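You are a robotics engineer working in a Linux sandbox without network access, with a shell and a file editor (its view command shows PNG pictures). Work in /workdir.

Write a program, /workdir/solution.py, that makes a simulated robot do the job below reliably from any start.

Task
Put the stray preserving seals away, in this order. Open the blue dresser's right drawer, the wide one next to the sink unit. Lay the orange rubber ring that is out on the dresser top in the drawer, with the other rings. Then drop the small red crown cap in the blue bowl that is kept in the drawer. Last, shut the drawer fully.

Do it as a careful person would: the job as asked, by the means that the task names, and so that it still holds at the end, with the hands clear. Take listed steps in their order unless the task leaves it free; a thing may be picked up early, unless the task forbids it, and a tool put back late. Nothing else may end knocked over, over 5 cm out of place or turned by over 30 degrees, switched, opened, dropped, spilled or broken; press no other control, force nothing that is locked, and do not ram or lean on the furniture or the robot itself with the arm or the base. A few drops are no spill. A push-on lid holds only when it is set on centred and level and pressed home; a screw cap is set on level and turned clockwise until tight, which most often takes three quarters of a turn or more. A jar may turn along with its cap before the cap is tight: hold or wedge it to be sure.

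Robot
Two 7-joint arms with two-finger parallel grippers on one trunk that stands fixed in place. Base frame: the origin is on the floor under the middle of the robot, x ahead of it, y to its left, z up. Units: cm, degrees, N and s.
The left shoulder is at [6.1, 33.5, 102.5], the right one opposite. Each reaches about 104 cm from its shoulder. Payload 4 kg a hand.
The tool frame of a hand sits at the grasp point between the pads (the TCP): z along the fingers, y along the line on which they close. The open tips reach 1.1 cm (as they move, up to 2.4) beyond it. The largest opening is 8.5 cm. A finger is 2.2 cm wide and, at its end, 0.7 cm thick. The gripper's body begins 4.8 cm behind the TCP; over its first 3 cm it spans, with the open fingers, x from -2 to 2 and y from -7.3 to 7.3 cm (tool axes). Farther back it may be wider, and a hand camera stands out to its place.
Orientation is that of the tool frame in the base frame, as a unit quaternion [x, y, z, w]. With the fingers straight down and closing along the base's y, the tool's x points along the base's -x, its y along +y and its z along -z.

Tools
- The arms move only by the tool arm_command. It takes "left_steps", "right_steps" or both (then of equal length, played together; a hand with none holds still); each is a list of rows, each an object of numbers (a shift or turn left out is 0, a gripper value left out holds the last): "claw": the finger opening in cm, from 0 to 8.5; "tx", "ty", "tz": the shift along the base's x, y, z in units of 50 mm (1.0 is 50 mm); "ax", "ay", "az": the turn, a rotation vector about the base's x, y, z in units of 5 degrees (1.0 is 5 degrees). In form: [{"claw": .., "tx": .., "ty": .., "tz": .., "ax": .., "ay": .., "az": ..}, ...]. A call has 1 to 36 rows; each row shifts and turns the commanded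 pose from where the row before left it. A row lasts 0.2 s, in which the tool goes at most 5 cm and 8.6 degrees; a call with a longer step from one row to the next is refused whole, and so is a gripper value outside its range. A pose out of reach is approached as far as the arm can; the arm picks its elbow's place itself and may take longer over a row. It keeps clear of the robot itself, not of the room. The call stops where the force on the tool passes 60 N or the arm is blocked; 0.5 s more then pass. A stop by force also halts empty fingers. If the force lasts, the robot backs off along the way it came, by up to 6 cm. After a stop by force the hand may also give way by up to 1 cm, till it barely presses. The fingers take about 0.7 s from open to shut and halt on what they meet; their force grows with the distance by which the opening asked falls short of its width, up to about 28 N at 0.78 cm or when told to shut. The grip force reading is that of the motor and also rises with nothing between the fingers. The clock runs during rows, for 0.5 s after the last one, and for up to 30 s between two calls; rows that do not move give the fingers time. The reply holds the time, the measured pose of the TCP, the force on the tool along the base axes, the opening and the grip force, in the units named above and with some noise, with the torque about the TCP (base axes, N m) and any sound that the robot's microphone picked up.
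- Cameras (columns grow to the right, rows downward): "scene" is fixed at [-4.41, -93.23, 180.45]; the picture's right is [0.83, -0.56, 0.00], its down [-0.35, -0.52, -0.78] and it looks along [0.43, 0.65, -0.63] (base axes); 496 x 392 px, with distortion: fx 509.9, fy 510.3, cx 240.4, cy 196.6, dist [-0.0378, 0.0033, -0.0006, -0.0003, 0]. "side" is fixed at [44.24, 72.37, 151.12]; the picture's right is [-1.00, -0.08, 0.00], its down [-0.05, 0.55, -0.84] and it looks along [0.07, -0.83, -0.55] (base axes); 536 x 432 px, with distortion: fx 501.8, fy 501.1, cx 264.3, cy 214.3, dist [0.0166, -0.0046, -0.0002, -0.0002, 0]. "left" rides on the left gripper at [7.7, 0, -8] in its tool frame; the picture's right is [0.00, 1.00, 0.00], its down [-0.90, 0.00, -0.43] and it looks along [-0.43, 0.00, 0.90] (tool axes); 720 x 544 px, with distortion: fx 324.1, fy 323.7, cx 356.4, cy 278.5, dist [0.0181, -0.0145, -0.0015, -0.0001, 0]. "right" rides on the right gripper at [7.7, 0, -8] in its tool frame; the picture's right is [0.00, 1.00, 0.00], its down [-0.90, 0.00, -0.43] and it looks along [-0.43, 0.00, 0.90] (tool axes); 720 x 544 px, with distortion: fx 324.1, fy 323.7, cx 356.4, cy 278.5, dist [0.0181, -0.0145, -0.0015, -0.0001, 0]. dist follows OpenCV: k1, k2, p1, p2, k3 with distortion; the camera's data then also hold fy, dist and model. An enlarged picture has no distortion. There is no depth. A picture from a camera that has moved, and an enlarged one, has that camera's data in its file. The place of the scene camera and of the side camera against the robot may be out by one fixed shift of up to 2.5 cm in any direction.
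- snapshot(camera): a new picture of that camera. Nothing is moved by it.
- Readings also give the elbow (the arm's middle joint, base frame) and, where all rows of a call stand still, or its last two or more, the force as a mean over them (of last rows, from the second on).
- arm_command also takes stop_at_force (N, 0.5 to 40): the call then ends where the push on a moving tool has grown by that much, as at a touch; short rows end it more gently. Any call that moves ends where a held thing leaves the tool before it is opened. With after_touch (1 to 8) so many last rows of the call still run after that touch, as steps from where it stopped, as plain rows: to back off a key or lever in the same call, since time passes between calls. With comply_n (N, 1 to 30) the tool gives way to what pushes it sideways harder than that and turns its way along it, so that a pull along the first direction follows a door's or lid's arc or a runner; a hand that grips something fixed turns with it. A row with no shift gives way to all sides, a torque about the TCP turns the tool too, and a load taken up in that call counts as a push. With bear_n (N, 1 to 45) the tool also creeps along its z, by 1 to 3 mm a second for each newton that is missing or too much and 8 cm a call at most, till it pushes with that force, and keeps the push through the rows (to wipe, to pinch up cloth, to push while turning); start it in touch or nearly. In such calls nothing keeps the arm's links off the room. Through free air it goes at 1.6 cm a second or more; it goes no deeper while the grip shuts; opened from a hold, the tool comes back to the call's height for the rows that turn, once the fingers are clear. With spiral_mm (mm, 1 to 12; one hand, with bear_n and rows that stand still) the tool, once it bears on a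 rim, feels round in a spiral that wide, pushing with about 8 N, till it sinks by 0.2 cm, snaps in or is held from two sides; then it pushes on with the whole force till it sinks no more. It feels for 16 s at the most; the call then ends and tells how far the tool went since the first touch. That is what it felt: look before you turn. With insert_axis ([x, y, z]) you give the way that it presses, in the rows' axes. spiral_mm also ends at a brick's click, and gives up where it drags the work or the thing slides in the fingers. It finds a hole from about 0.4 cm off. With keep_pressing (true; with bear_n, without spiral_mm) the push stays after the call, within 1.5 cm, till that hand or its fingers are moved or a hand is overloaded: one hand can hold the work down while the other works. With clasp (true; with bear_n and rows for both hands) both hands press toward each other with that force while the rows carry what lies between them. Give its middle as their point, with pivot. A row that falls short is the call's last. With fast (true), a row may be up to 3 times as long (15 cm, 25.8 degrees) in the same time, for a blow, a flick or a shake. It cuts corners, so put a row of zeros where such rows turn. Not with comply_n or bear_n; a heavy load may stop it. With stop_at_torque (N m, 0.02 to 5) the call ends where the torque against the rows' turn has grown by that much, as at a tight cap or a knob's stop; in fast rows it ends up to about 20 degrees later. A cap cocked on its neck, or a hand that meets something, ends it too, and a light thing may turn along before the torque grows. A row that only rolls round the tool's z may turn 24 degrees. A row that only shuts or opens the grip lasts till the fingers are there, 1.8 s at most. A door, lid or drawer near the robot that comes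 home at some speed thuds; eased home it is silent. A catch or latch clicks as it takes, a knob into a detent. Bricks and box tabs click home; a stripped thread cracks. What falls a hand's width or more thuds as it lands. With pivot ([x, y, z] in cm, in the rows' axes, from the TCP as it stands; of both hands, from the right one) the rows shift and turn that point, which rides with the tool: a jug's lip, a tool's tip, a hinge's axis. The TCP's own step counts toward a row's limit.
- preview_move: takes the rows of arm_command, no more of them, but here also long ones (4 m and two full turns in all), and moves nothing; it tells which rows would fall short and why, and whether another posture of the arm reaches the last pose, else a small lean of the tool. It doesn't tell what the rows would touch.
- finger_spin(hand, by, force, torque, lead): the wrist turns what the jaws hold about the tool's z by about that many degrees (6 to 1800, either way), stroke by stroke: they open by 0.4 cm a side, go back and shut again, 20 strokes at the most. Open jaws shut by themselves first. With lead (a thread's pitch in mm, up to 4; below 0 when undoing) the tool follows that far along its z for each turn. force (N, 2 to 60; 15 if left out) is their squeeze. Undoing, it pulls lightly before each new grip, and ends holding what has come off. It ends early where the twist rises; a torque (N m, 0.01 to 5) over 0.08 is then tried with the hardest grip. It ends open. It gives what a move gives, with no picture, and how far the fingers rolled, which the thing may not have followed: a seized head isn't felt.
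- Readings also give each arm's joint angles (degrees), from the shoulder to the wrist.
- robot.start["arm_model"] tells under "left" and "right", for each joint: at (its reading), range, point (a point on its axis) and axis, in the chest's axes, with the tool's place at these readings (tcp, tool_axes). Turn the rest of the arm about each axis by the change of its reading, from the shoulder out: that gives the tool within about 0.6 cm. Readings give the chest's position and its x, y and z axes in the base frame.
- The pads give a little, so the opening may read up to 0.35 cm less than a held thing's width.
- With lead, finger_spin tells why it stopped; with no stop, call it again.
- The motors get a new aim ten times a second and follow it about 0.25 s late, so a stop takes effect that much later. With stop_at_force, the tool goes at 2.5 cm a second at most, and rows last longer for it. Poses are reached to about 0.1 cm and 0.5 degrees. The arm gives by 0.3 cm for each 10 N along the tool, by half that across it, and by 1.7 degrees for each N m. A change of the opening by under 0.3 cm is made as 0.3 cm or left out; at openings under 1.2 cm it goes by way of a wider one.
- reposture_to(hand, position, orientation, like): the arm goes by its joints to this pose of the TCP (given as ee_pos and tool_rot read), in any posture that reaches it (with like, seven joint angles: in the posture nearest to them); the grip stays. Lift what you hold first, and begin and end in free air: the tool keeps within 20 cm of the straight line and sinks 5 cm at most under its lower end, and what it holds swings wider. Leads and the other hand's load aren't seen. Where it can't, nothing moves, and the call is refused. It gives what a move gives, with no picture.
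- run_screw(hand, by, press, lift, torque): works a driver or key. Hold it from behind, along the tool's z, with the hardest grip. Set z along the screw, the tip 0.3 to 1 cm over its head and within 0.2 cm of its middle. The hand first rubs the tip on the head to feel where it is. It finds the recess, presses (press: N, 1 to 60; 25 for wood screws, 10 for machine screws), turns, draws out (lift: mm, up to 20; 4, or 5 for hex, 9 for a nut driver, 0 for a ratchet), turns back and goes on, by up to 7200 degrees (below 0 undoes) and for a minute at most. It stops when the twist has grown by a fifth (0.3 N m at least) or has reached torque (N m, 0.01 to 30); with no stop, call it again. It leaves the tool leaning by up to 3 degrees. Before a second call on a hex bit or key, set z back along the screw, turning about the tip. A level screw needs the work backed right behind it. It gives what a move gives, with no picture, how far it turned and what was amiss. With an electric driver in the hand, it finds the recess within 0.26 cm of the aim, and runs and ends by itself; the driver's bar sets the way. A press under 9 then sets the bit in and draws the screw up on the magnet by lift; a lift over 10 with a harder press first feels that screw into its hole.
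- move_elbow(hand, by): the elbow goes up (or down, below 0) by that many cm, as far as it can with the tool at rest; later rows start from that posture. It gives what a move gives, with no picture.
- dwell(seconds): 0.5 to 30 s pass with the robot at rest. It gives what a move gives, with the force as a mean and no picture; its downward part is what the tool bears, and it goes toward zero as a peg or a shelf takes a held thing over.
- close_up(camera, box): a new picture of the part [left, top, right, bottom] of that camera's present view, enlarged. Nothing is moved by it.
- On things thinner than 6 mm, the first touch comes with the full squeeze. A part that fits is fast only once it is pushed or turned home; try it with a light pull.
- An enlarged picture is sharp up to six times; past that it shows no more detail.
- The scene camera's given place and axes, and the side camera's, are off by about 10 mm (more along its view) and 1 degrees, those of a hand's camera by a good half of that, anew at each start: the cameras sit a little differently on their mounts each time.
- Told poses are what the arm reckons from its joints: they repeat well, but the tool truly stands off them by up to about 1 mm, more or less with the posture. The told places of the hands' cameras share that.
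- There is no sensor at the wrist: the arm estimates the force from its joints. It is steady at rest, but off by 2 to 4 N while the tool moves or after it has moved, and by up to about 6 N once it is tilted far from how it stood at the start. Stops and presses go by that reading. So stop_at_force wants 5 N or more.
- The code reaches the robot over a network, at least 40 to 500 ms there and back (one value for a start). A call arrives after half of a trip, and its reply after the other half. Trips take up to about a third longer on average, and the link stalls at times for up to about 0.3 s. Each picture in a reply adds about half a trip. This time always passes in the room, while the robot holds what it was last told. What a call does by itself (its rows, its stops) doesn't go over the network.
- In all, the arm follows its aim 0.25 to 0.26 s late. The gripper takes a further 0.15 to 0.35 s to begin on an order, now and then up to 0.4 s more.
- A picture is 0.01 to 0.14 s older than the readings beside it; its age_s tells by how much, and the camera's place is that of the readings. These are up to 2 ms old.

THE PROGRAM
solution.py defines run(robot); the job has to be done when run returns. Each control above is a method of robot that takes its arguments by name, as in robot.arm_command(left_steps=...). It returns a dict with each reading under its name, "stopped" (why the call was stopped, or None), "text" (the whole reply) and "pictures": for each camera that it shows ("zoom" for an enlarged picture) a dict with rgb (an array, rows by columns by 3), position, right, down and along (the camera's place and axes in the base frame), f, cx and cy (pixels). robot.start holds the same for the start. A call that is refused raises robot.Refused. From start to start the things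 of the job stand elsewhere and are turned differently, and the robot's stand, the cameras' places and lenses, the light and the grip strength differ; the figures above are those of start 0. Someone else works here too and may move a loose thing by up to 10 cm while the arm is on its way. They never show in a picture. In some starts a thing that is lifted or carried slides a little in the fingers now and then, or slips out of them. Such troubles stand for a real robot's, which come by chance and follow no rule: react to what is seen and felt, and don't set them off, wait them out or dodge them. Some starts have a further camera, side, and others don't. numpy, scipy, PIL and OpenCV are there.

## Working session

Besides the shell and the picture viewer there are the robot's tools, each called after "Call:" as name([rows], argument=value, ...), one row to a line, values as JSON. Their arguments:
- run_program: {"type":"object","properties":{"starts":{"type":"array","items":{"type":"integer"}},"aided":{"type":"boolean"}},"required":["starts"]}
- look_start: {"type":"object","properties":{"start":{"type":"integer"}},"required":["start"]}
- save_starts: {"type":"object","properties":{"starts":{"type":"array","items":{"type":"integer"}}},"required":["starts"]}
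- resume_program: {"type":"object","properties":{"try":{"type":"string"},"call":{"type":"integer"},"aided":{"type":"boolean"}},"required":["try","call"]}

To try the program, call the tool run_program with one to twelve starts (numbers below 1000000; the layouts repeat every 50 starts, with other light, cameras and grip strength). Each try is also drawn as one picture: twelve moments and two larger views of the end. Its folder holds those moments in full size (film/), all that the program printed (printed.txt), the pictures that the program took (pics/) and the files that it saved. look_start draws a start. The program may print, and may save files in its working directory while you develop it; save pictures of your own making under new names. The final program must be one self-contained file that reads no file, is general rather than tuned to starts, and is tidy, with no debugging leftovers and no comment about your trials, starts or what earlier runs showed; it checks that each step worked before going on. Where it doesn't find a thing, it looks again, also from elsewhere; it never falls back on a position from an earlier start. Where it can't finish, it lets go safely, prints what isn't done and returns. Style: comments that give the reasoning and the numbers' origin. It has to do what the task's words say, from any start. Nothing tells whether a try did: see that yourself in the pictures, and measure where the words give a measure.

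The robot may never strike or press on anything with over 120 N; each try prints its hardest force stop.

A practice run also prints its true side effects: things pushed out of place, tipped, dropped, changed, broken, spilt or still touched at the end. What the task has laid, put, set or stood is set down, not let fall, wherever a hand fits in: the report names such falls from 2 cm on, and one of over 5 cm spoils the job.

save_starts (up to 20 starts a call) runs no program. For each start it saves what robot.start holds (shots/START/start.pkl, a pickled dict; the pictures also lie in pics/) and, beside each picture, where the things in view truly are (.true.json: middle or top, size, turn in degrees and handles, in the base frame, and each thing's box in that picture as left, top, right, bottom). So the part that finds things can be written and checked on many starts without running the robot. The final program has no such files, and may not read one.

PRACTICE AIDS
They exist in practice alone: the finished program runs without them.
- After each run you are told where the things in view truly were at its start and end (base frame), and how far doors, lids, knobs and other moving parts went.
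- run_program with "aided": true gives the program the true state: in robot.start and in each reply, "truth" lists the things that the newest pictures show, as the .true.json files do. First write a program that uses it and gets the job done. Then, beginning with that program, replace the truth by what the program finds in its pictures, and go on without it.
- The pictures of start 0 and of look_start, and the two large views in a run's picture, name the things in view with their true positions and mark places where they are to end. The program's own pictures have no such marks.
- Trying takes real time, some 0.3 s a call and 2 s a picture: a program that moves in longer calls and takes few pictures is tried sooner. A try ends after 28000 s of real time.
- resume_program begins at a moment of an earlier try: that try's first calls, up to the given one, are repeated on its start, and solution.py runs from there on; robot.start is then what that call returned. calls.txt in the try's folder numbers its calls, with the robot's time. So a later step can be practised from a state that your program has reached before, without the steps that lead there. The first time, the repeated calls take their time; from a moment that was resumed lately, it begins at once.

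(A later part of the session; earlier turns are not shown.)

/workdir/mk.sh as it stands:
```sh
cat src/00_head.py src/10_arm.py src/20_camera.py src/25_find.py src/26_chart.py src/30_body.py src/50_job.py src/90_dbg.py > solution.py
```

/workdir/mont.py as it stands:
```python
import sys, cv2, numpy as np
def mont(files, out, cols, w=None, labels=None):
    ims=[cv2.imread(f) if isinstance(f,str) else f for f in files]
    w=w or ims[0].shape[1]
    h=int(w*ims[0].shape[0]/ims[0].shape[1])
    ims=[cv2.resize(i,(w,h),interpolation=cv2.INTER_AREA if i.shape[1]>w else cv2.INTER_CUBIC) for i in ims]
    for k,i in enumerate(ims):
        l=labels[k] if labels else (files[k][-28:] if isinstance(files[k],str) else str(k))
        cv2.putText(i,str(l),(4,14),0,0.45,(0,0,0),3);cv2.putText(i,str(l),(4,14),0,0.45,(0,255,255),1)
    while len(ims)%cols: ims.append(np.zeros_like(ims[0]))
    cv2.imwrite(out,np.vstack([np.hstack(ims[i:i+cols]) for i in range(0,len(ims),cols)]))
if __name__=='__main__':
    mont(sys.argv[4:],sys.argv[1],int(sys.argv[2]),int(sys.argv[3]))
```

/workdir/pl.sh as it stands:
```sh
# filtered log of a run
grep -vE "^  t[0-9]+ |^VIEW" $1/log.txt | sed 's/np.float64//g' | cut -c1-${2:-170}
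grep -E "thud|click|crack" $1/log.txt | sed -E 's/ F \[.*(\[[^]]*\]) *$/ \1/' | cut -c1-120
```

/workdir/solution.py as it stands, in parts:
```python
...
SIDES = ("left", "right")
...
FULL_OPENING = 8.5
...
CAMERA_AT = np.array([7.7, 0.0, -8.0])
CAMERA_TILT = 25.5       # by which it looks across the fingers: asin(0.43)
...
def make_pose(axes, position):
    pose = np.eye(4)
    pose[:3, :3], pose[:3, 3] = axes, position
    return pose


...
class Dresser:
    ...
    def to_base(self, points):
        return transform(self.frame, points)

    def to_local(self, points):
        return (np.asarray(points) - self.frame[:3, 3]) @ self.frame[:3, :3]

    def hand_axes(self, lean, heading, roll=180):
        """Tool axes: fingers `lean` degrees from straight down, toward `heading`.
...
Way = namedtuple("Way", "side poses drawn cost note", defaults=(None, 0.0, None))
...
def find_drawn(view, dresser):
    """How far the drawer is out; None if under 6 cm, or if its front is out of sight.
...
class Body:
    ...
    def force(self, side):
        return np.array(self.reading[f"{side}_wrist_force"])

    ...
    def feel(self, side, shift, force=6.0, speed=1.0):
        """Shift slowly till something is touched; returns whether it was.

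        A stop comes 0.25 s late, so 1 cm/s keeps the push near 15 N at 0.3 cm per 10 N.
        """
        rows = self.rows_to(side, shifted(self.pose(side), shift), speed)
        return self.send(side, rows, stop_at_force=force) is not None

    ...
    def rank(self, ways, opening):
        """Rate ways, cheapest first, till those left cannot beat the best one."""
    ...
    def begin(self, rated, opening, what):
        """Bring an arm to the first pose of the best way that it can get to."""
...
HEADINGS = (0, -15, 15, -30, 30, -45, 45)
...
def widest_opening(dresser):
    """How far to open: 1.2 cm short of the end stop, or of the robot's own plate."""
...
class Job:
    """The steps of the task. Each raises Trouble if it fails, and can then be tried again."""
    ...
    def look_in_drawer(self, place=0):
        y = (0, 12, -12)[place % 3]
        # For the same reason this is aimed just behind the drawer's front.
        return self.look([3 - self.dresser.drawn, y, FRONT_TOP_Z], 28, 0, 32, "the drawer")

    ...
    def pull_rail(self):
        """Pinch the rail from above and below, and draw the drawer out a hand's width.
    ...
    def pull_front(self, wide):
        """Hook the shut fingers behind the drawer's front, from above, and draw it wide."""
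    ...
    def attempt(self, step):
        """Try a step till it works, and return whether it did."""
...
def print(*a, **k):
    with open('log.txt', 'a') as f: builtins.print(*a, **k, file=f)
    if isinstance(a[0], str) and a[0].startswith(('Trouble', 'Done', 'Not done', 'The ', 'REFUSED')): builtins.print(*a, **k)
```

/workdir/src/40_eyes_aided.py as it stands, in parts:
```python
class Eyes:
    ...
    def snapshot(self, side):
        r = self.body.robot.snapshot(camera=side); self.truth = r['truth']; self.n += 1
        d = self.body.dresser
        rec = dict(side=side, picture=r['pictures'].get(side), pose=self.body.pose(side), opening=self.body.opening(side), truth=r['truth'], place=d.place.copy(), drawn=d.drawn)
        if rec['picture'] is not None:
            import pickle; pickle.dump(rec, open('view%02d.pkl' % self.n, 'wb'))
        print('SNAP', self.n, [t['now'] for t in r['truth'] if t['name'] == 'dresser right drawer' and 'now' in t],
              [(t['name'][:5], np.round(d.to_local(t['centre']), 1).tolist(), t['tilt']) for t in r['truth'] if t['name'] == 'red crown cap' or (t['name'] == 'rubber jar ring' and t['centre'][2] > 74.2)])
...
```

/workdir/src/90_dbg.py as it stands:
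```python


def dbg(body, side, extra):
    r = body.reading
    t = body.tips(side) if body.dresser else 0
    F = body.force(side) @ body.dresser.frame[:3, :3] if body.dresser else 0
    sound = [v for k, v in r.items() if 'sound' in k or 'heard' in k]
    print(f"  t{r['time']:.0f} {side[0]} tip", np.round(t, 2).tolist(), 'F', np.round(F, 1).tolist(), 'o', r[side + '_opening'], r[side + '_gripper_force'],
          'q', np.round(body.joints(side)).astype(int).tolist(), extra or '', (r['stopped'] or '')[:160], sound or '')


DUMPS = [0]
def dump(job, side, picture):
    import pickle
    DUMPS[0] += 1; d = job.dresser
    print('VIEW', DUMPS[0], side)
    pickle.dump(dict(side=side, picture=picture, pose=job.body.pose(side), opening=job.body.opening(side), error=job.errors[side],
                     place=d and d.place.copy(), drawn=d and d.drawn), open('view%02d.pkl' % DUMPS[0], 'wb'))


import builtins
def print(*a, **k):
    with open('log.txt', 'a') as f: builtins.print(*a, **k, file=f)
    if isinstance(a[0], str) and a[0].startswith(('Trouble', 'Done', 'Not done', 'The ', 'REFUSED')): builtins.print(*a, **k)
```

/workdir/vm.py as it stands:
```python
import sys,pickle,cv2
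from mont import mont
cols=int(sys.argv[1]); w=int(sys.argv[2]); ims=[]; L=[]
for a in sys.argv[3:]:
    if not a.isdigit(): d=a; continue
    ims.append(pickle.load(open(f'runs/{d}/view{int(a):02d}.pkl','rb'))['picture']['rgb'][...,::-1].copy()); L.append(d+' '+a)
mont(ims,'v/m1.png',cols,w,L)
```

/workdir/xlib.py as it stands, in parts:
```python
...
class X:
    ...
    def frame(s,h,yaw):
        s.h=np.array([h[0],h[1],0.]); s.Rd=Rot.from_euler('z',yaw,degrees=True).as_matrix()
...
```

```bash
cd /workdir && ls runs; for d in runs/010*; do echo "== $d"; sh pl.sh $d 150 | head -40; done; cat fake.py | head -80; cat tab.py
```

```text
004_start2
005_start2
006_start2
007_start2
008_start0
009_start0
010_start16
010_start20
010_start25
010_start42
010_start48
010_start51
== runs/010_start16
ROUGH [37.  30.7]
DRESSER [54.67  0.87 -0.06] {'left': [0.73, 0.65, -0.16, -0.16, 0.4, 0.35], 'right': [-0.08, 0.46, -1.41, -0.64, -0.2, 0.31]}
PLAN the drawer's rail right 7.68 1.2398177345769108 [ 85.  89.  28.  53.  27.  91. 133.] 2
FRONT -0.13720168202341143
Trouble: the fingers did not keep hold of the drawer's rail.
PLAN the drawer's rail right 7.23 1.2398177345769108 [ 84.  89.  24.  53.  30.  92. 131.] 2
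FRONT 0.0017762625275754562
Trouble: the fingers did not keep hold of the drawer's rail.
PLAN the drawer's rail right 7.25 1.2398177345769108 [ 84.  89.  24.  53.  30.  92. 131.] 2
FRONT 0.02056566018490713
Trouble: the fingers did not keep hold of the drawer's rail.
PLAN the drawer's rail right 7.24 1.2398177345769108 [ 84.  89.  24.  53.  30.  92. 131.] 2
FRONT 0.016545597986102
Trouble: the fingers did not keep hold of the drawer's rail.
PLAN the drawer's rail right 7.24 1.2398177345769108 [ 84.  89.  24.  53.  30.  92. 131.] 2
FRONT -0.022933388573969093
Trouble: the fingers did not keep hold of the drawer's rail.
PLAN the drawer's rail right 7.24 1.2398177345769108 [ 84.  89.  24.  53.  30.  92. 131.] 2
FRONT -0.020371335748269548
Trouble: the fingers did not keep hold of the drawer's rail.
PLAN the drawer's rail right 7.26 1.2398177345769108 [ 84.  89.  24.  53.  30.  92. 131.] 2
FRONT 0.015643315303967675
Trouble: the fingers did not keep hold of the drawer's rail.
PLAN the drawer's rail right 7.26 1.2398177345769108 [ 84.  89.  24.  53.  30.  92. 131.] 2
FRONT 0.01689956633716827
Trouble: the fingers did not keep hold of the drawer's rail.
Not done: open the drawer, lay the ring in the drawer, drop the cap in the bowl, shut the drawer.
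== runs/010_start20
ROUGH [29.4 16.7]
DRESSER [ 5.967e+01 -4.170e+00 -2.000e-02] {'left': [0.38, -0.12, -0.13, 0.26, 0.09, -0.05], 'right': [0.32, -0.43, 0.65, -0.02, -0.22, -0.01]}
PLAN the drawer's rail right 4.67 0.8899186938124424 [-34. 102. -17. 119.  80. -77. 132.] 3
FRONT -0.15365684310038485
PLAN the drawer's front left 3.27 (0, 10, 0, 0) [ 16.  53. -54.  73.  52.  71. 108.] 3
PLAN look at the drawer left 1.07 (0, 0, 0) [  36.   22.  -59.  100.   48.   77. -109.] 2
DRAWN 31.1 score 45.0
SURVEY 30.97963533650027 [[-17.7, 4.9], [-5.7, 2.6], [3.4, 8.6], [-3.3, 18.5], [-10.3, 12.3]] [ -4.27857143 -13.99285714  74.3       ] [[-19.7, 15.8],
PLAN look at the dresser top left 0.88 (0, 0, -5) [  45.   21.  -42.  120.   82.   75. -133.] 2
FOUND the ring [20.12 26.87 89.  ]
PLAN the ring left 2.93 [ 5. 25. 89.] [ 12.  49. -25.  67.  63.  68. -98.] 2
AIM [20.77 27.13 89.  ]
AIM [20.75 27.15 89.  ]
TOUCH True 0.01
GRIP 0.61
HELD [-0.15 -0.1   0.  ]
SET True [0.03 0.01 0.02]
AIM [ 5.06 25.09 89.  ]
PLAN the ring left 2.21 [-19.67963534  15.8         73.6       ] [ -6.  44. -46.  71.  37.  70. -40.] 3
AIM [ 5.13 25.18 89.  ]
AIM [ 5.12 25.22 89.  ]
TOUCH True 0.02
GRIP 0.84
HELD [-0.87  0.15  0.  ]
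SET True [ 0.08 -0.03  0.37]
AIM [-19.68  15.75  73.6 ]
PLAN look at the dresser top left 1.17 (0, 0, -5) [  52.   19.  -32.  120.   81.   71. -133.] 2
FOUND the cap [-0.38  6.62 89.  ]
PLAN the cap left 2.06 (30, 0, 45, 0, 0) [ 21.  32. -30.  94.  52.  48. -78.] 2
AIM [7.00e-02 6.62e+00 8.90e+01]
AIM [ 0.27  6.6  89.  ]
TOUCH True 0.01
GRIP 3.08
BOWL [ -4.03 -14.16  74.3 ] [ -4.27857143 -13.99285714  74.3       ]
PLAN push the drawer left 2.22 0.9010672487178913 [ 54.  57. -65. 100.  81.  91.  36.] 4
SHUT AT -14.149103773246038
PLAN push the drawer left 0.22 0.7070663706551933 [ 40.  53. -51. 117.  98.  84.  31.] 2
SHUT AT -0.0668583955444777
PLAN look at the dresser top left 1.82 (-8, 0, 0) [  14.   33.  -89.  108.   82.   98. -116.] 2
DRAWN 0.0 score 0.0
== runs/010_start25
ROUGH [21. 31.]
DRESSER [74.69  1.04 -0.13] {'left': [-0.27, 0.56, 0.73, 0.16, -0.37, -0.75], 'right': [0.43, -0.33, -0.0, -0.67, -0.06, -0.43]}
PLAN the drawer's rail right 1.61 5.108317282925164e-16 [ 52.  90.   4. 101. 128.  93.  79.] 2
FRONT -0.18975150743224448
PLAN the drawer's front right 3.21 (0, 10, 0, 0) [ 16.  68. -62.  39.  63.  85. 130.] 4
PLAN look at the drawer right 0.91 (0, 0, 0) [ 29.  20. -39.  96.  43.  63. -83.] 2
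DRAWN 31.2 score 45.0
SURVEY 31.0 [[-17.7, 4.8], [-5.6, 2.5], [3.4, 8.5], [-3.3, 18.4], [-10.3, 12.2]] [ -4.075 -16.5    74.3  ] [[-18.7, 17.3], [-22.7, 13.3], [-21.7, 16.3
PLAN look at the dresser top right 0.27 (0, 0, 0) [  46.   27.  -26.   98.   82.   64. -113.] 2
FOUND the ring [15.44  7.71 89.  ]
PLAN the ring left 2.45 [ 5. 10. 89.] [ 42.  65.  73.  56. -68.  51.  13.] 2
AIM [15.54  7.65 89.  ]
AIM [15.56  7.62 89.  ]
TOUCH True 0.05
GRIP 0.6
HELD [-0.08  0.12  0.  ]
SET True [0.01 0.09 0.06]
AIM [ 4.97 10.07 89.  ]
PLAN the ring left 2.33 [-18.7  17.3  73.6] [ 39.  63.  66.  37. -54.  79.  -5.] 2
AIM [ 5.02 10.07 89.  ]
AIM [ 5.06 10.02 89.  ]
TOUCH True 0.03
GRIP 0.6
HELD [0.22 0.17 0.  ]
SET True [-0.   -0.02  0.04]
AIM [-18.63  17.17  73.6 ]
PLAN look at the dresser top left 0.68 (0, 0, 0) [ 68.  12.  17. 118. -97. -41.  64.] 2
FOUND the cap [24.5  18.07 89.  ]
PLAN the cap left 3.86 (50, 0, 45, -30, 0) [ 32.  69.  66.  51. -75.  38.  21.] 2
AIM [25.1  18.22 89.  ]
AIM [25.17 18.22 89.  ]
TOUCH True 0.01
GRIP 3.04
Trouble: the cap slipped out of the fingers.
PLAN look at the dresser top left 0.87 (0, 0, 0) [ 68.  12.  17. 118. -97. -41.  64.] 2
FOUND the cap [10.1  -2.51 89.  ]
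PLAN the cap left 3.2 (40, -15, 45, 0, 0) [   7.   61.  -56.   57. -103.  -51.  131.] 2
AIM [10.47 -2.55 89.  ]
AIM [10.6 -2.6 89. ]
TOUCH True 0.02
== runs/010_start42
ROUGH [10.2 19.6]
DRESSER [ 60.47 -16.8  -44.78] {'left': [0.36, 0.56, 0.12, -0.0, 0.06, 0.19], 'right': [0.0, -0.0, -0.66, -0.15, 0.52, 0.31]}
PLAN the drawer's rail right 1.82 0.2847009496127733 [ 74.  94.  22.  66.  40.  90. 119.] 3
FRONT -0.220393809384773
PLAN the drawer's front right 2.93 (0, 10, 0, 0) [ 33.  37.  10.  84.   4.  56. 108.] 3
PLAN look at the drawer right 1.09 (0, 0, 0) [  58.   34.  -16.   69. -147.  -92.   60.] 2
DRAWN 30.9 score 45.0
SURVEY 30.88662331276307 [[-17.4, 4.9], [-5.3, 2.5], [3.8, 8.5], [-2.9, 18.4], [-9.9, 12.2]] [  1.55  -17.625  74.3  ] [[-22.6, 13.3], [-18.1, 17.8], 
PLAN look at the dresser top right 0.56 (0, 0, 0) [  69.   44.    4.   63. -128.  -98.   65.] 2
FOUND the ring [ 5.31  1.4  89.  ]
PLAN the ring right 1.7 [-19.58662331  14.8         73.6       ] [ -11.   46.  -56.   73. -133.  -80.   90.] 2
AIM [ 5.37  1.35 89.  ]
AIM [ 5.39  1.38 89.  ]
TOUCH True 0.03
GRIP 0.8
HELD [-0.82  0.08  0.  ]
SET True [-0.04  0.06  0.37]
AIM [-19.75  14.66  73.6 ]
PLAN look at the dresser top right 0.77 (0, 0, 0) [  69.   44.    4.   63. -128.  -98.   65.] 2
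FOUND the cap [ 4.13 26.16 89.  ]
REFUSED it found no way there; nothing moved [-120.   18.  -55.   64. -103.   72.   49.]
Trouble: the right arm was stopped (stopped (right hand): the arm was blocked; the commanded pose is now the measured one).
PLAN look at the dresser top left 1.65 (-8, 0, 0) [ 97.   7.  76. 115. -64.  25.  71.] 2
FOUND the cap [ 3.93 25.97 89.  ]
PLAN the cap left 6.88 (40, -15, 58, 0, 0) [  -7.   81. -103.   48.   80.   68.   19.] 3
AIM [ 4.2  26.35 89.  ]
AIM [ 4.32 26.32 89.  ]
TOUCH True -0.05
GRIP 3.07
BOWL [  1.625 -17.775  74.3  ] [  1.55  -17.625  74.3  ]
PLAN push the drawer right 1.73 0.7070663706551934 [78. 67. 13. 48. 32. 91. 57.] 5
SHUT AT -14.101923232970204
PLAN push the drawer right 0.21 0.7070663706551934 [72. 50. 15. 91. 42. 64. 48.] 2
SHUT AT -0.012932805078811116
PLAN look at the dresser top right 1.05 (0, 0, 0) [  74.   44.   15.   63.   46.   95. -111.] 2
DRAWN 12.0 score 0.3
Done: the ring and the cap are put away and the drawer is shut.
== runs/010_start48
ROUGH [12.9 21.9]
DRESSER [52.1  46.4  45.08] {'left': [0.17, -0.02, 1.14, -0.28, 0.11, -0.09], 'right': [0.19, 0.3, -0.38, 0.06, -0.06, -0.69]}
PLAN the drawer's rail left 1.6 0.2847009496127734 [ 52.  89.   6.  97.  68.  82. -93.] 2
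FRONT -0.2221297453417766
PLAN the drawer's front left 3.46 (-8, 10, 0, 180) [-21.  32. -31. 101.  31.  49. -71.] 3
PLAN look at the drawer left 0.39 (0, 0, 0) [-10.  -8. -39. 120.  25.  60. -86.] 2
DRAWN 22.1 score 45.0
SURVEY 22.148011848062836 [[-8.6, 5.0], [3.5, 2.7], [-1.2, 12.4], [6.0, 18.6]] None [[-13.8, 13.3], [-9.8, 17.3], [-13.8, -3.7], [-12.8, 16.3]]
PLAN look at the dresser top left 1.39 (-8, 0, 0) [-10. -20. -40. 128.  44.  61. -96.] 2
FOUND the ring [ 9.83 19.55 89.  ]
PLAN the ring left 2.67 [-13.84801185  -3.7         73.6       ] [-47.  23. -23.  99.  28.  45. -51.] 2
AIM [ 9.87 19.42 89.  ]
AIM [ 9.87 19.42 89.  ]
TOUCH True -0.05
GRIP 0.59
HELD [-0.09 -0.05  0.  ]
SET True [ 0.05 -0.    0.53]
AIM [-13.83  -3.83  73.6 ]
PLAN look at the drawer left 0.23 (0, 0, 0) [   2.   13.  -44.  104.   40.   72. -106.] 2
Trouble: the blue bowl was not seen.
PLAN look at the drawer left 0.42 (0, 0, 0) [-10.  -8. -39. 120.  25.  60. -86.] 2
Trouble: the blue bowl was not seen.
PLAN look at the drawer left 0.98 (0, 0, 5) [ -0. -29. -12. 124.  18.  69. -60.] 2
Trouble: the blue bowl was not seen.
PLAN look at the drawer left 0.39 (0, 0, 0) [   2.   13.  -44.  104.   40.   72. -106.] 2
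Trouble: the blue bowl was not seen.
PLAN look at the drawer left 0.41 (0, 0, 0) [-10.  -8. -39. 120.  25.  60. -86.] 2
Trouble: the blue bowl was not seen.
PLAN look at the drawer left 0.98 (0, 0, 5) [ -0. -29. -12. 124.  18.  69. -60.] 2
Trouble: the blue bowl was not seen.
PLAN look at the drawer left 0.39 (0, 0, 0) [   2.   13.  -44.  104.   40.   72. -106.] 2
Trouble: the blue bowl was not seen.
PLAN look at the drawer left 0.41 (0, 0, 0) [-10.  -8. -39. 120.  25.  60. -86.] 2
Trouble: the blue bowl was not seen.
Not done: drop the cap in the bowl, shut the drawer.
== runs/010_start51
ROUGH [ 8.7 13.7]
Trouble: the dresser was not seen.
ROUGH [20.  22.6]
DRESSER [52.16 46.5  45.01] {'left': [0.35, -0.19, 0.89, -0.03, 0.23, 0.11], 'right': [-0.54, 0.65, -0.12, -0.08, -0.06, -0.1]}
PLAN the drawer's rail left 1.62 0.2847009496127734 [ 52.  89.   6.  97.  69.  82. -94.] 2
FRONT -0.2514019600550553
PLAN the drawer's front left 3.46 (-8, 10, 0, 180) [-21.  32. -31. 101.  31.  49. -71.] 3
PLAN look at the drawer left 0.38 (0, 0, 0) [-10.  -8. -39. 121.  25.  60. -85.] 2
DRAWN 22.2 score 45.0
SURVEY 22.25 [[-8.7, 4.6], [3.4, 2.3], [-1.3, 12.0], [5.8, 18.2]] None [[-10.0, 16.8], [-13.5, 13.3], [-14.0, -4.2], [-13.0, 16.3]]
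PLAN look at the dresser top left 1.4 (-8, 0, 0) [-11. -21. -41. 128.  43.  60. -95.] 2
FOUND the ring [ 3.77 14.85 89.  ]
PLAN the ring left 2.03 [-13.95  -4.2   73.6 ] [-54.  23. -37.  99.  22.  54. -36.] 2
AIM [ 3.92 14.91 89.  ]
AIM [ 3.87 14.92 89.  ]
TOUCH True -0.01
GRIP 0.77
HELD [-0.05 -0.1   0.  ]
SET True [-0.01 -0.09  0.03]
AIM [-13.98  -4.28  73.6 ]
PLAN look at the drawer left 0.21 (0, 0, 0) [   2.   13.  -44.  104.   40.   72. -105.] 2
Trouble: the blue bowl was not seen.
PLAN look at the drawer left 0.4 (0, 0, 0) [-10.  -8. -39. 121.  25.  60. -85.] 2
Trouble: the blue bowl was not seen.
PLAN look at the drawer left 0.98 (0, 0, 5) [ -0. -29. -12. 124.  18.  69. -60.] 2
Trouble: the blue bowl was not seen.
PLAN look at the drawer left 0.39 (0, 0, 0) [   2.   13.  -44.  104.   40.   72. -105.] 2
Trouble: the blue bowl was not seen.
PLAN look at the drawer left 0.4 (0, 0, 0) [-10.  -8. -39. 121.  25.  60. -85.] 2
Trouble: the blue bowl was not seen.
PLAN look at the drawer left 0.99 (0, 0, 5) [ -0. -29. -12. 124.  18.  69. -60.] 2
Trouble: the blue bowl was not seen.
PLAN look at the drawer left 0.39 (0, 0, 0) [   2.   13.  -44.  104.   40.   72. -105.] 2
Trouble: the blue bowl was not seen.
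PLAN look at the drawer left 0.41 (0, 0, 0) [-10.  -8. -39. 121.  25.  60. -85.] 2
Trouble: the blue bowl was not seen.
Not done: drop the cap in the bowl, shut the drawer.
"""kinematic stand-in for the robot, to test the planner on all layouts"""
import sys, pickle, time, io, contextlib, numpy as np
from tab import truth
G={}; exec(open('solution.py').read(),G); globals().update({k:v for k,v in G.items() if not k.startswith('__')})
class Fake:
    class Refused(Exception): pass
    def __init__(s,n):
        s.start=pickle.load(open(f'shots/{n}/start.pkl','rb')); th=truth(n); s.th=th
        s.arms={k:Arm(k,s.start) for k in SIDES}; s.q={k:np.array(s.start[k+'_joint angles']) for k in SIDES}; s.o={k:8.5 for k in SIDES}
        s.start['truth']=list(th.values()); s.calls=0
    def read(s,stopped=None):
        r=dict(stopped=stopped,time=0,pictures={}); s.calls+=1
        for k in SIDES:
            P=s.arms[k].forward(s.q[k][None])[0][0]
            r.update({k+'_ee_pos':P[:3,3],k+'_tool_rot':Rotation.from_matrix(P[:3,:3]).as_quat(),k+'_opening':s.o[k],k+'_gripper_force':0,k+'_wrist_force':[0,0,0],k+'_joint angles':s.q[k].copy()})
        return r
    def snapshot(s,camera):
        d=s.job.dresser; T=list(s.th.values())
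        f=lambda n,x,y,z:dict(name=n,centre=d.to_base([x-d.drawn,y,z]),tilt=0)
        T+=[f('rubber jar ring',*p,73.9) for p in((13.6,4.9),(25.7,2.6),(21,12.4),(28,18.5))]+[f('kernel bowl',24.8,-13.4,75.7)]+[f('jar spring clip',*p,74) for p in((6.7,-10.6),(6.7,-15),(10,-18.6),(13,-10.7),(14,-7.6),(14,-15))]
        return dict(truth=T,pictures={})
    def reposture_to(s,hand,position,orientation,like): s.q[hand]=np.array(like); return s.read()
    def arm_command(s,stop_at_force=None,**k):
        (h,rows),=k.items(); h=h[:-6]; a=s.arms[h]; P=a.forward(s.q[h][None])[0][0]
        if stop_at_force: rows=rows[:len(rows)//2]
        for r in rows:
            if 'claw' in r:
                if r['claw']==2.4: s.th['rubber jar ring']['centre']=s.job.dresser.to_base(s.way.note[4]+[0,0,.3])
                s.o[h]=r['claw']; continue
            P=make_pose(turn([5*r[c] for c in('ax','ay','az')])@P[:3,:3],P[:3,3]+[5*r[c] for c in('tx','ty','tz')])
            s.q[h]=a.solve(s.q[h][None],P[None],2)[0][0]
        return s.read('touch' if stop_at_force else None)
oldinit=Job.__init__; oldb=Body.begin
def init(j,r): oldinit(j,r); r.job=j
def beg(b,*a): w=oldb(b,*a); b.robot.way=w; return w
Job.__init__=init; Body.begin=beg
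for n in map(int,sys.argv[2:]):
    r=Fake(n); t=time.time(); out=io.StringIO()
    try:
        with contextlib.redirect_stdout(out): run(r)
        res='ok'
    except Trouble as e: res='TROUBLE '+str(e)
    L=[l for l in out.getvalue().split('\n') if l.startswith('PLAN')]
    if sys.argv[1]=='v': print('\n'.join(l.replace('np.float64','').replace('array','') for l in L))
    import re
    print(n,res,'%.0fs'%(time.time()-t),r.calls,'calls',' '.join(re.search(r'(left|right) ([\d.]+)',l).group(1)[0]+re.search(r'(left|right) ([\d.]+)',l).group(2)[:3]+('*' if not l.endswith(' 2') else '') for l in L),flush=True)
import pickle, json, glob, sys, os, numpy as np
def truth(s):
    th={}
    for f in glob.glob(f'shots/{s}/pics/*.true.json'):
        for t in json.load(open(f))['things']:
            th[t['name']]=t
    return th
if __name__=='__main__':
  for s in sorted(int(x) for x in os.listdir('shots')):
    d=pickle.load(open(f'shots/{s}/start.pkl','rb'))
    th=truth(s)
    dr=th['dresser right drawer']; h=np.array(dr['handles'][0]); a=-np.array(dr['axis']); a/=np.linalg.norm(a); l=np.array([-a[1],a[0],0])
    f=lambda p:np.round([(np.array(p)-h)@a,(np.array(p)-h)@l],1).tolist()
    print(s,len(d['pictures']),'h',h[:2],'yaw',round(np.degrees(np.arctan2(a[1],a[0]))),'rob',f([0,0,0]),'L',f(d['left_ee_pos']),d['left_ee_pos'][2],'R',f(d['right_ee_pos']),d['right_ee_pos'][2],'ring',f(th['rubber jar ring']['centre']),'cap',f(th['red crown cap']['centre']),th['red crown cap']['tilt'],[ (n[:8],f(t['centre'])) for n,t in th.items() if n not in('dresser right drawer','rubber jar ring','red crown cap') and 'trig' not in n], np.round(d['left_tool_rot'],1), np.round(d['right_tool_rot'],1))
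```

```bash
cd /workdir && ls runs/010_start48 runs/010_start48/film | head -70; grep -n "VIEW" runs/010_start48/log.txt | head -20
```

```text
runs/010_start48:
calls.txt
film
film.png
log.txt
pics
printed.txt
solution.py
view01.pkl
view02.pkl
view03.pkl
view04.pkl
view05.pkl
view06.pkl
view07.pkl
view08.pkl
view09.pkl
view10.pkl
view11.pkl
view12.pkl
view13.pkl
view14.pkl
view15.pkl
view16.pkl

runs/010_start48/film:
00_0s.png
01_13s.png
02_27s.png
03_38s.png
04_53s.png
05_64s.png
06_69s.png
07_80s.png
08_92s.png
09_106s.png
10_120s.png
11_131s.png
1:VIEW 1 left
2:VIEW 2 right
34:VIEW 3 left
40:VIEW 4 left
47:VIEW 5 left
50:VIEW 6 left
61:VIEW 7 left
70:VIEW 8 left
76:VIEW 9 left
81:VIEW 10 left
86:VIEW 11 left
92:VIEW 12 left
97:VIEW 13 left
102:VIEW 14 left
108:VIEW 15 left
113:VIEW 16 left
```

View /workdir/runs/010_start48/film.png

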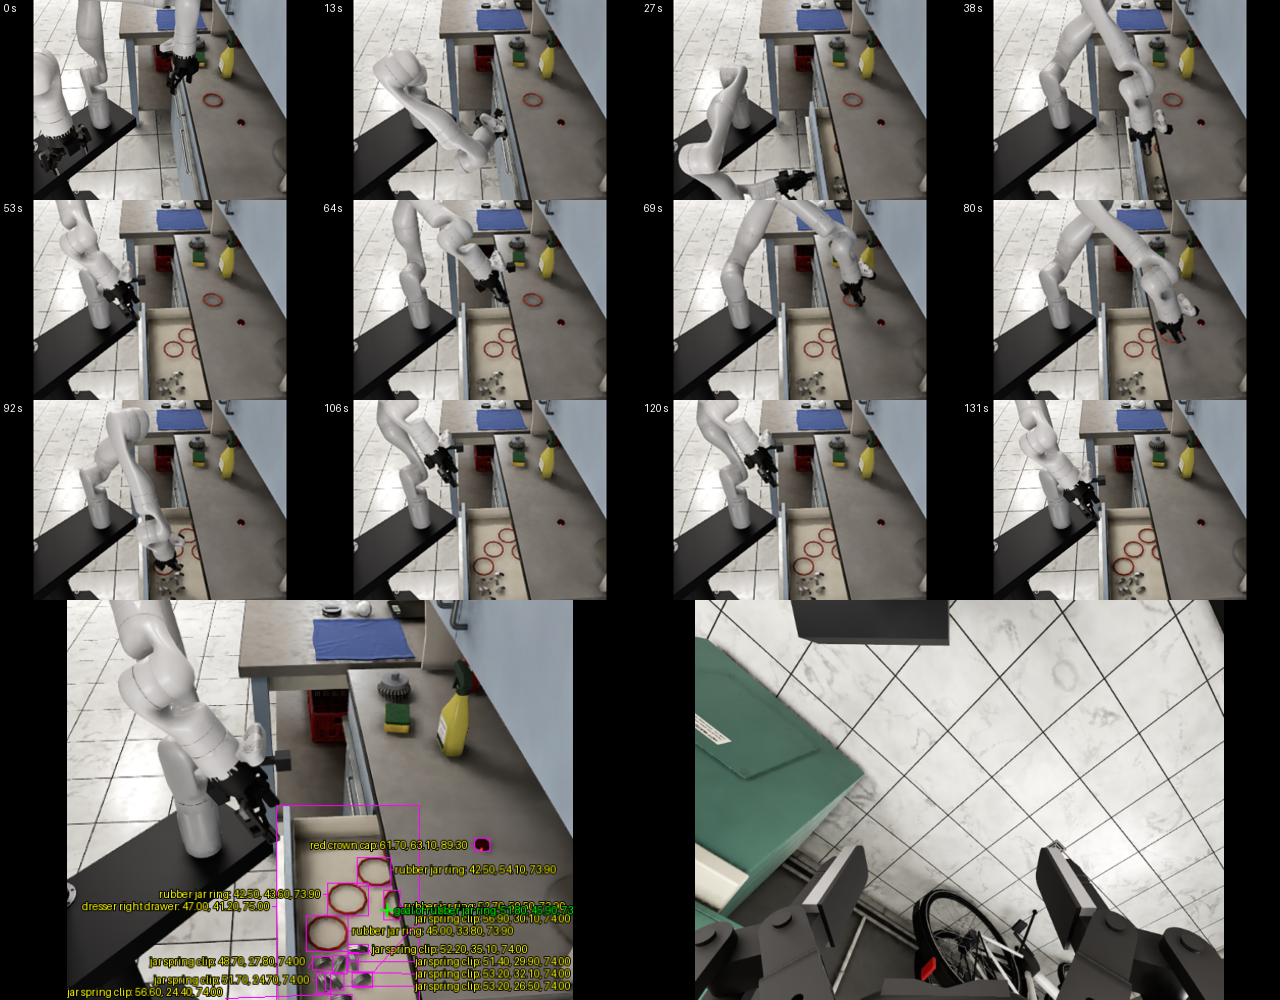

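```bash
cd /workdir && python vm.py 2 720 010_start48 3 4 9 10
```

```text
(no output)
```

View /workdir/v/m1.png

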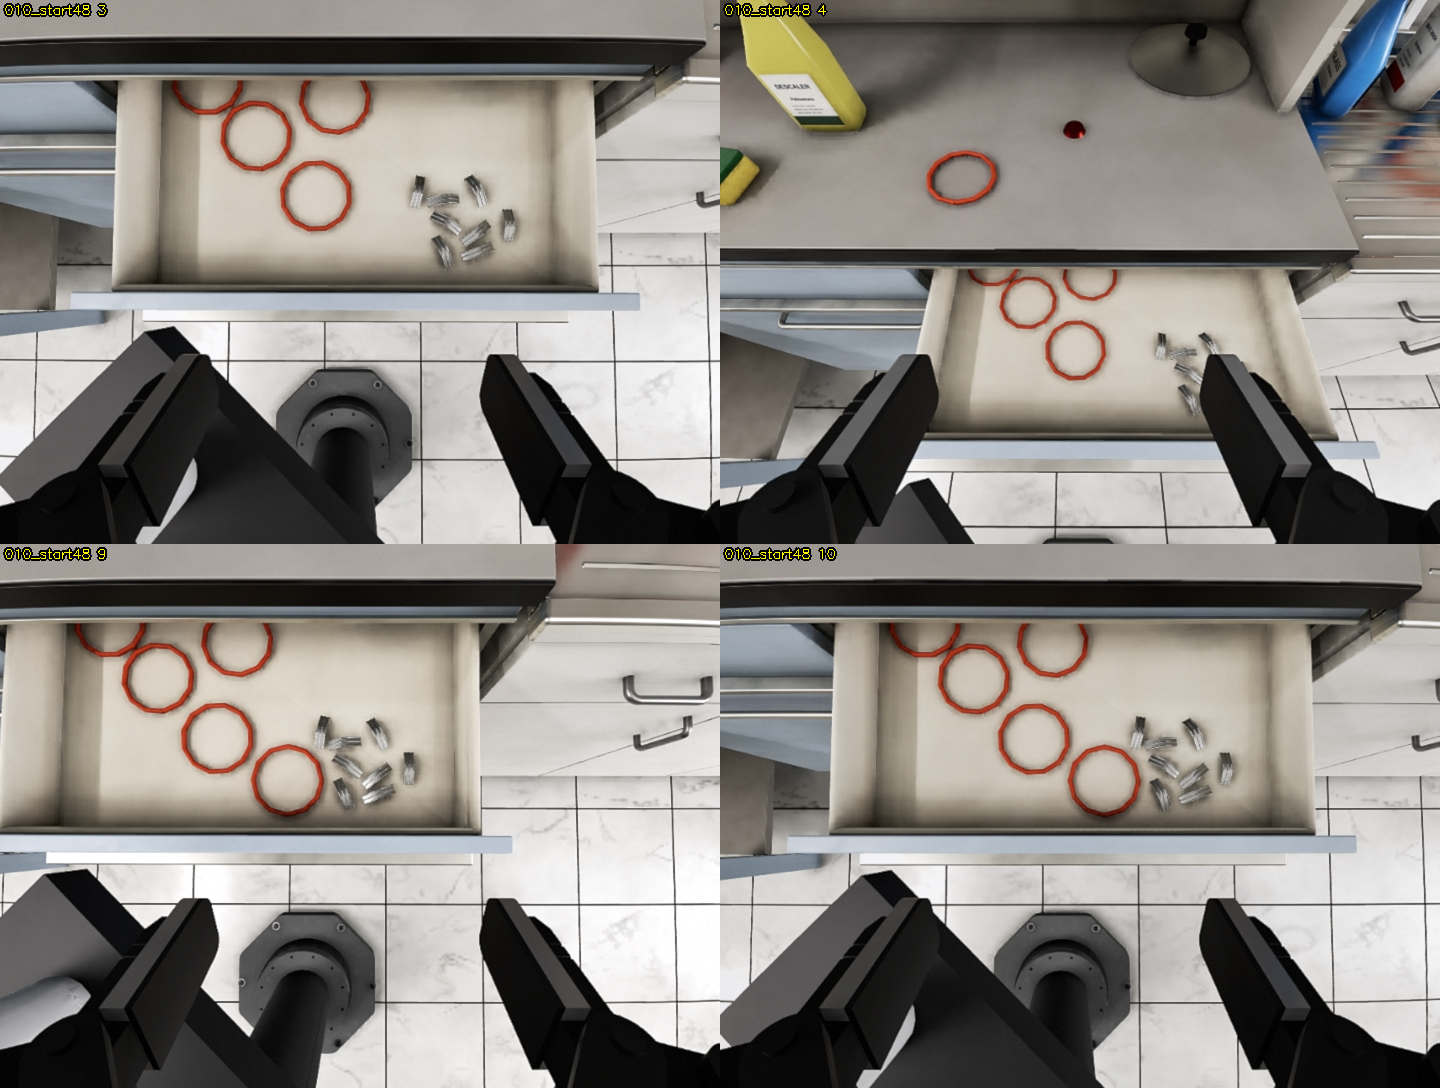

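```bash
cd /workdir && sh mk.sh && cat >> solution.py <<'EOF'


def run(robot):
    job = Job(robot)
    job.attempt(job.find_dresser)
    body, dresser = job.body, job.dresser
    job.pull_rail()
    wide = widest_opening(dresser)
    og = body.go
    state = [0]
    def go(side, goal, speed=12.0):
        og(side, goal, speed)
        if speed == 5 and not state[0]:
            state[0] = 1
            p0 = body.pose(side)
            t = body.feel(side, -3.0 * dresser.inward, force=6, speed=0.7)
            more = -(body.pose(side) - p0)[:3, 3] @ dresser.inward
            builtins.print('touched', t, 'more', more, 'wide', wide, body.force(side) @ dresser.frame[:3, :3], body.reading['text'][-600:])
    body.go = go
    job.pull_front(wide)
    body.go = og
    view = job.look_in_drawer(0)
    dresser.drawn = find_drawn(view, dresser)
    builtins.print('drawn', dresser.drawn)
    # low look
    for lean, dist, roll in ((35, 25, 0), (75, 28, 180)):
        ways, tilt = [], np.radians(CAMERA_TILT)
        for side, more, aside, farther in itertools.product(SIDES, (0, -8, 8), HEADINGS, (0, -5, 5)):
            axes = dresser.hand_axes(lean + more, aside, roll)
            back = CAMERA_AT + (dist + farther) * np.array([-np.sin(tilt), 0, np.cos(tilt)])
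            pose = make_pose(axes, dresser.to_base([3, -14, 78]) - axes @ back)
            ways.append(Way(side, [pose, pose], cost=abs(more) / 12 + abs(aside) / 15 + abs(farther) / 8, note=(more, aside, farther)))
        try:
            way = body.begin(body.rank(ways, FULL_OPENING), FULL_OPENING, "low look")
        except Trouble as e:
            builtins.print(e); continue
        r = robot.snapshot(camera=way.side)
        job.view(way.side, r['pictures'][way.side])
        builtins.print(lean, way.note, [(t['name'], np.round(dresser.to_local(t['centre']), 1).tolist()) for t in r['truth'] if 'bowl' in t['name']])
EOF
```

```text
(no output)
```

Call:
run_program(starts=[48,1,41], aided=true)

```text
start 48: the program ran to its end; ended at 86 s after 41 calls; force stops 0; side effects: none; picture: runs/011_start48/film.png
truly, at the start (base frame, cm): dresser right drawer middle [62.7, 56.9, 75.0], slid to 0.0 (shut 0.0, open 32.2); rubber jar ring middle [45.3, 67.0, 89.3], turned -136.0 degrees; red crown cap middle [61.7, 63.1, 89.3], turned 170.0 degrees; descaler spray middle [38.4, 88.8, 100.0], turned -135.0 degrees; descaler spray trigger middle [36.3, 91.0, 106.2], turned to -0.0 degrees (shut 0.0, open 22.0)
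truly, at the end (base frame, cm): dresser right drawer middle [46.0, 40.2, 75.0], slid to 23.55 (shut 0.0, open 32.2); rubber jar ring middle [45.3, 67.0, 89.3], turned -136.0 degrees; dresser right drawer top [50.8, 45.0, 73.6], turned -45.0 degrees; red crown cap middle [61.7, 63.1, 89.3], turned 170.0 degrees; kernel bowl middle [71.0, 42.6, 75.7], turned -167.0 degrees; jar spring clip middle [55.9, 29.2, 74.0], turned 72.0 degrees; jar spring clip middle [52.2, 31.2, 74.0], turned 142.0 degrees; jar spring clip middle [50.5, 29.0, 74.0], turned 101.0 degrees; jar spring clip middle [52.2, 25.5, 74.0], turned 174.0 degrees; jar spring clip middle [55.6, 23.4, 74.0], turned 44.0 degrees; jar spring clip middle [50.7, 23.8, 74.0], turned 156.0 degrees; jar spring clip middle [47.7, 26.8, 74.0], turned 69.0 degrees; jar spring clip middle [50.8, 34.2, 74.0], turned -147.0 degrees; rubber jar ring middle [41.6, 42.6, 73.9], turned 3.0 degrees; rubber jar ring middle [51.7, 49.6, 73.9], turned 173.0 degrees; rubber jar ring middle [41.6, 53.2, 73.9], turned -124.0 degrees
truly, parts that move: dresser right drawer slides from 0 (shut) to 322 (open) mm: 0 at the start, 0 to 235.6 on the way, 235.5 at the end; descaler spray trigger turns from 0 (shut) to 22 (open) degrees: -0 at the start, -0 to -0 on the way, -0 at the end; dresser right door turns from 0 (shut) to 95 (open) degrees: 0 at the start, 0 to 0 on the way, -0 at the end; sink drawer slides from 0 (shut) to 334 (open) mm: 0 at the start, 0 to 0 on the way, 0 at the end; glass cleaner trigger turns from 0 (shut) to 22 (open) degrees: -0 at the start, -0 to -0 on the way, -0 at the end
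touched True more 1.682893450259945 wide 22.0 [ 1.48463568 -0.21414223 -0.9       ] 97]
right_tool_rot: [0.707, 0.707, -0.002, 0.001]
right_wrist_force: [-2.0, 0.6, 0.8]
right_wrist_torque: [-0.36, -0.31, -0.03]
right_opening: 8.52
right_gripper_force: 0.0
right_joint angles: [31.6, -20.2, 73.7, 91.0, 19.6, 94.5, 132.7]
right_elbow: [-5.3, -41.1, 142.19]
left joints allow a turn about the tool's z of: [310.0, -180.0]
chest position: [-0.02, 0.01, 102.48]
chest axes: [[1.0, 0.0, 0.0], [0.0, 1.0, 0.0], [0.0, 0.0, 1.0]]
stopped in row 16 (left hand): the force on the tool changed by as much as was asked; the commanded pose now lies on the row's line, as far along as the tool got
drawn 23.349999999999937
35 (0, 0, 0) [('kernel bowl', [10.9, -16.1, 75.7])]
75 (-8, 0, 0) [('kernel bowl', [10.9, -16.1, 75.7])]

start 1: the program ran to its end; ended at 84 s after 42 calls; force stops 0; side effects: none; picture: runs/011_start1/film.png
truly, at the start (base frame, cm): dresser right drawer middle [62.7, 56.9, 75.0], slid to 0.0 (shut 0.0, open 32.2); rubber jar ring middle [44.1, 59.7, 89.3], turned 160.0 degrees; red crown cap middle [57.3, 72.6, 89.3], turned -7.0 degrees; descaler spray middle [38.4, 88.8, 100.0], turned -135.0 degrees; descaler spray trigger middle [36.3, 91.0, 106.2], turned to -0.0 degrees (shut 0.0, open 22.0)
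truly, at the end (base frame, cm): dresser right drawer middle [46.1, 40.2, 75.0], slid to 23.54 (shut 0.0, open 32.2); rubber jar ring middle [44.1, 59.7, 89.3], turned 160.0 degrees; dresser right drawer top [50.8, 45.0, 73.6], turned -45.0 degrees; red crown cap middle [57.3, 72.6, 89.3], turned -7.0 degrees; kernel bowl middle [66.4, 41.3, 75.7], turned -118.0 degrees; jar spring clip middle [55.9, 29.2, 74.0], turned 72.0 degrees; jar spring clip middle [52.2, 31.2, 74.0], turned 142.0 degrees; jar spring clip middle [52.2, 25.5, 74.0], turned 174.0 degrees; jar spring clip middle [50.5, 29.0, 74.0], turned 101.0 degrees; jar spring clip middle [55.6, 23.5, 74.0], turned 44.0 degrees; jar spring clip middle [50.7, 23.8, 74.0], turned 156.0 degrees; jar spring clip middle [47.7, 26.8, 74.0], turned 69.0 degrees; jar spring clip middle [50.8, 34.2, 74.0], turned -147.0 degrees; rubber jar ring middle [41.6, 42.6, 73.9], turned 3.0 degrees; rubber jar ring middle [51.7, 49.6, 73.9], turned 173.0 degrees; rubber jar ring middle [41.6, 53.2, 73.9], turned -124.0 degrees
truly, parts that move: dresser right drawer slides from 0 (shut) to 322 (open) mm: 0 at the start, 0 to 235.6 on the way, 235.4 at the end; descaler spray trigger turns from 0 (shut) to 22 (open) degrees: -0 at the start, -0 to -0 on the way, -0 at the end; dresser right door turns from 0 (shut) to 95 (open) degrees: 0 at the start, 0 to 0 on the way, -0 at the end; sink drawer slides from 0 (shut) to 334 (open) mm: 0 at the start, 0 to 0 on the way, 0 at the end; glass cleaner trigger turns from 0 (shut) to 22 (open) degrees: -0 at the start, -0 to -0 on the way, -0 at the end
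touched True more 1.5415942819924064 wide 22.0 [ 0.07124216 -0.21195413  0.        ] 13.98]
right_tool_rot: [0.707, 0.707, -0.001, 0.001]
right_wrist_force: [0.4, -0.3, -1.7]
right_wrist_torque: [-0.05, 0.01, -0.13]
right_opening: 8.5
right_gripper_force: 0.0
right_joint angles: [33.7, -22.8, 72.0, 91.1, 21.9, 95.8, 129.2]
right_elbow: [-6.6, -42.6, 141.51]
left joints allow a turn about the tool's z of: [310.0, -180.0]
chest position: [-0.0, 0.0, 102.48]
chest axes: [[1.0, 0.0, 0.0], [0.0, 1.0, 0.0], [0.0, 0.0, 1.0]]
stopped in row 15 (left hand): the force on the tool changed by as much as was asked; the commanded pose now lies on the row's line, as far along as the tool got
drawn 23.649999999999938
35 (0, 0, 0) [('kernel bowl', [6.7, -13.6, 75.7])]
75 (-8, 0, 0) [('kernel bowl', [6.7, -13.6, 75.7])]

start 41: the program ran to its end; ended at 99 s after 46 calls; force stops 0; side effects: none; picture: runs/011_start41/film.png
truly, at the start (base frame, cm): dresser right drawer middle [66.2, 53.3, 75.0], slid to 0.0 (shut 0.0, open 32.2); rubber jar ring middle [50.8, 72.2, 89.3], turned -172.0 degrees; red crown cap middle [68.0, 63.5, 89.3], turned 150.0 degrees; descaler spray middle [41.9, 85.3, 100.0], turned -135.0 degrees; descaler spray trigger middle [39.8, 87.5, 106.2], turned to -0.0 degrees (shut 0.0, open 22.0)
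truly, at the end (base frame, cm): dresser right drawer middle [47.2, 34.3, 75.0], slid to 26.89 (shut 0.0, open 32.2); rubber jar ring middle [50.8, 72.2, 89.3], turned -172.0 degrees; dresser right drawer top [52.0, 39.1, 73.6], turned -45.0 degrees; red crown cap middle [68.0, 63.5, 89.3], turned 150.0 degrees; kernel bowl middle [64.6, 32.3, 75.7], turned -47.0 degrees; jar spring clip middle [57.1, 23.3, 74.0], turned 72.0 degrees; jar spring clip middle [53.4, 25.3, 74.0], turned 142.0 degrees; jar spring clip middle [51.7, 23.1, 74.0], turned 101.0 degrees; jar spring clip middle [52.0, 28.3, 74.0], turned -147.0 degrees; jar spring clip middle [53.4, 19.6, 74.0], turned 174.0 degrees; jar spring clip middle [56.8, 17.6, 74.0], turned 44.0 degrees; jar spring clip middle [51.9, 17.9, 74.0], turned 156.0 degrees; jar spring clip middle [48.9, 20.9, 74.0], turned 69.0 degrees; rubber jar ring middle [42.7, 36.7, 73.9], turned 3.0 degrees; rubber jar ring middle [52.9, 43.7, 73.9], turned 173.0 degrees; rubber jar ring middle [42.7, 47.3, 73.9], turned -124.0 degrees
truly, parts that move: dresser right drawer slides from 0 (shut) to 322 (open) mm: 0 at the start, 0 to 269.1 on the way, 268.9 at the end; descaler spray trigger turns from 0 (shut) to 22 (open) degrees: -0 at the start, -0 to -0 on the way, -0 at the end; dresser right door turns from 0 (shut) to 95 (open) degrees: 0 at the start, 0 to 0 on the way, -0 at the end; glass cleaner trigger turns from 0 (shut) to 22 (open) degrees: -0 at the start, -0 to -0 on the way, -0 at the end
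touched True more 2.121386574513056 wide 24.75 [ 1.77014545 -0.91465025  0.3       ] 113.97]
right_tool_rot: [0.708, 0.706, 0.001, 0.0]
right_wrist_force: [0.6, -0.6, 0.2]
right_wrist_torque: [-0.05, 0.04, -0.07]
right_opening: 8.51
right_gripper_force: 0.0
right_joint angles: [31.5, -20.4, 73.6, 91.0, 19.5, 94.7, 132.6]
right_elbow: [-5.5, -41.2, 142.09]
left joints allow a turn about the tool's z of: [310.0, -170.0]
chest position: [-0.01, -0.0, 102.46]
chest axes: [[1.0, 0.0, 0.0], [0.0, 1.0, 0.0], [0.0, 0.0, 1.0]]
stopped in row 19 (left hand): the force on the tool changed by as much as was asked; the commanded pose now lies on the row's line, as far along as the tool got
drawn 27.049999999999926
35 (0, 0, 0) [('kernel bowl', [-0.9, -13.7, 75.7])]
75 (-8, 0, 0) [('kernel bowl', [-0.9, -13.7, 75.7])]
```

```bash
cd /workdir && python vm.py 2 720 011_start48 4 5 011_start1 4 5 011_start41 4 5; sh pl.sh runs/011_start48
```

```text
ROUGH [12.9 21.9]
DRESSER [52.1  46.4  45.08] {'left': [0.17, -0.02, 1.14, -0.28, 0.11, -0.09], 'right': [0.19, 0.3, -0.38, 0.06, -0.06, -0.69]}
PLAN the drawer's rail left 1.6 0.2847009496127734 [ 52.  89.   6.  97.  68.  82. -93.] 2
FRONT -0.2130521006926026
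PLAN the drawer's front left 3.46 (-8, 10, 0, 180) [ -7.  28. -10. 101.  17.  45. -58.] 3
PLAN look at the drawer left 0.5 (0, 0, 0) [-10.  -8. -39. 120.  25.  60. -85.] 2
DRAWN 23.3 score 45.0
PLAN low look right 0.77 (0, 0, 0) [ 40.  61. -35.  57.  54.  41. 142.] 2
PLAN low look right 1.45 (-8, 0, 0) [ 19.  84. -77.  95. -24. -65.  86.] 2
```

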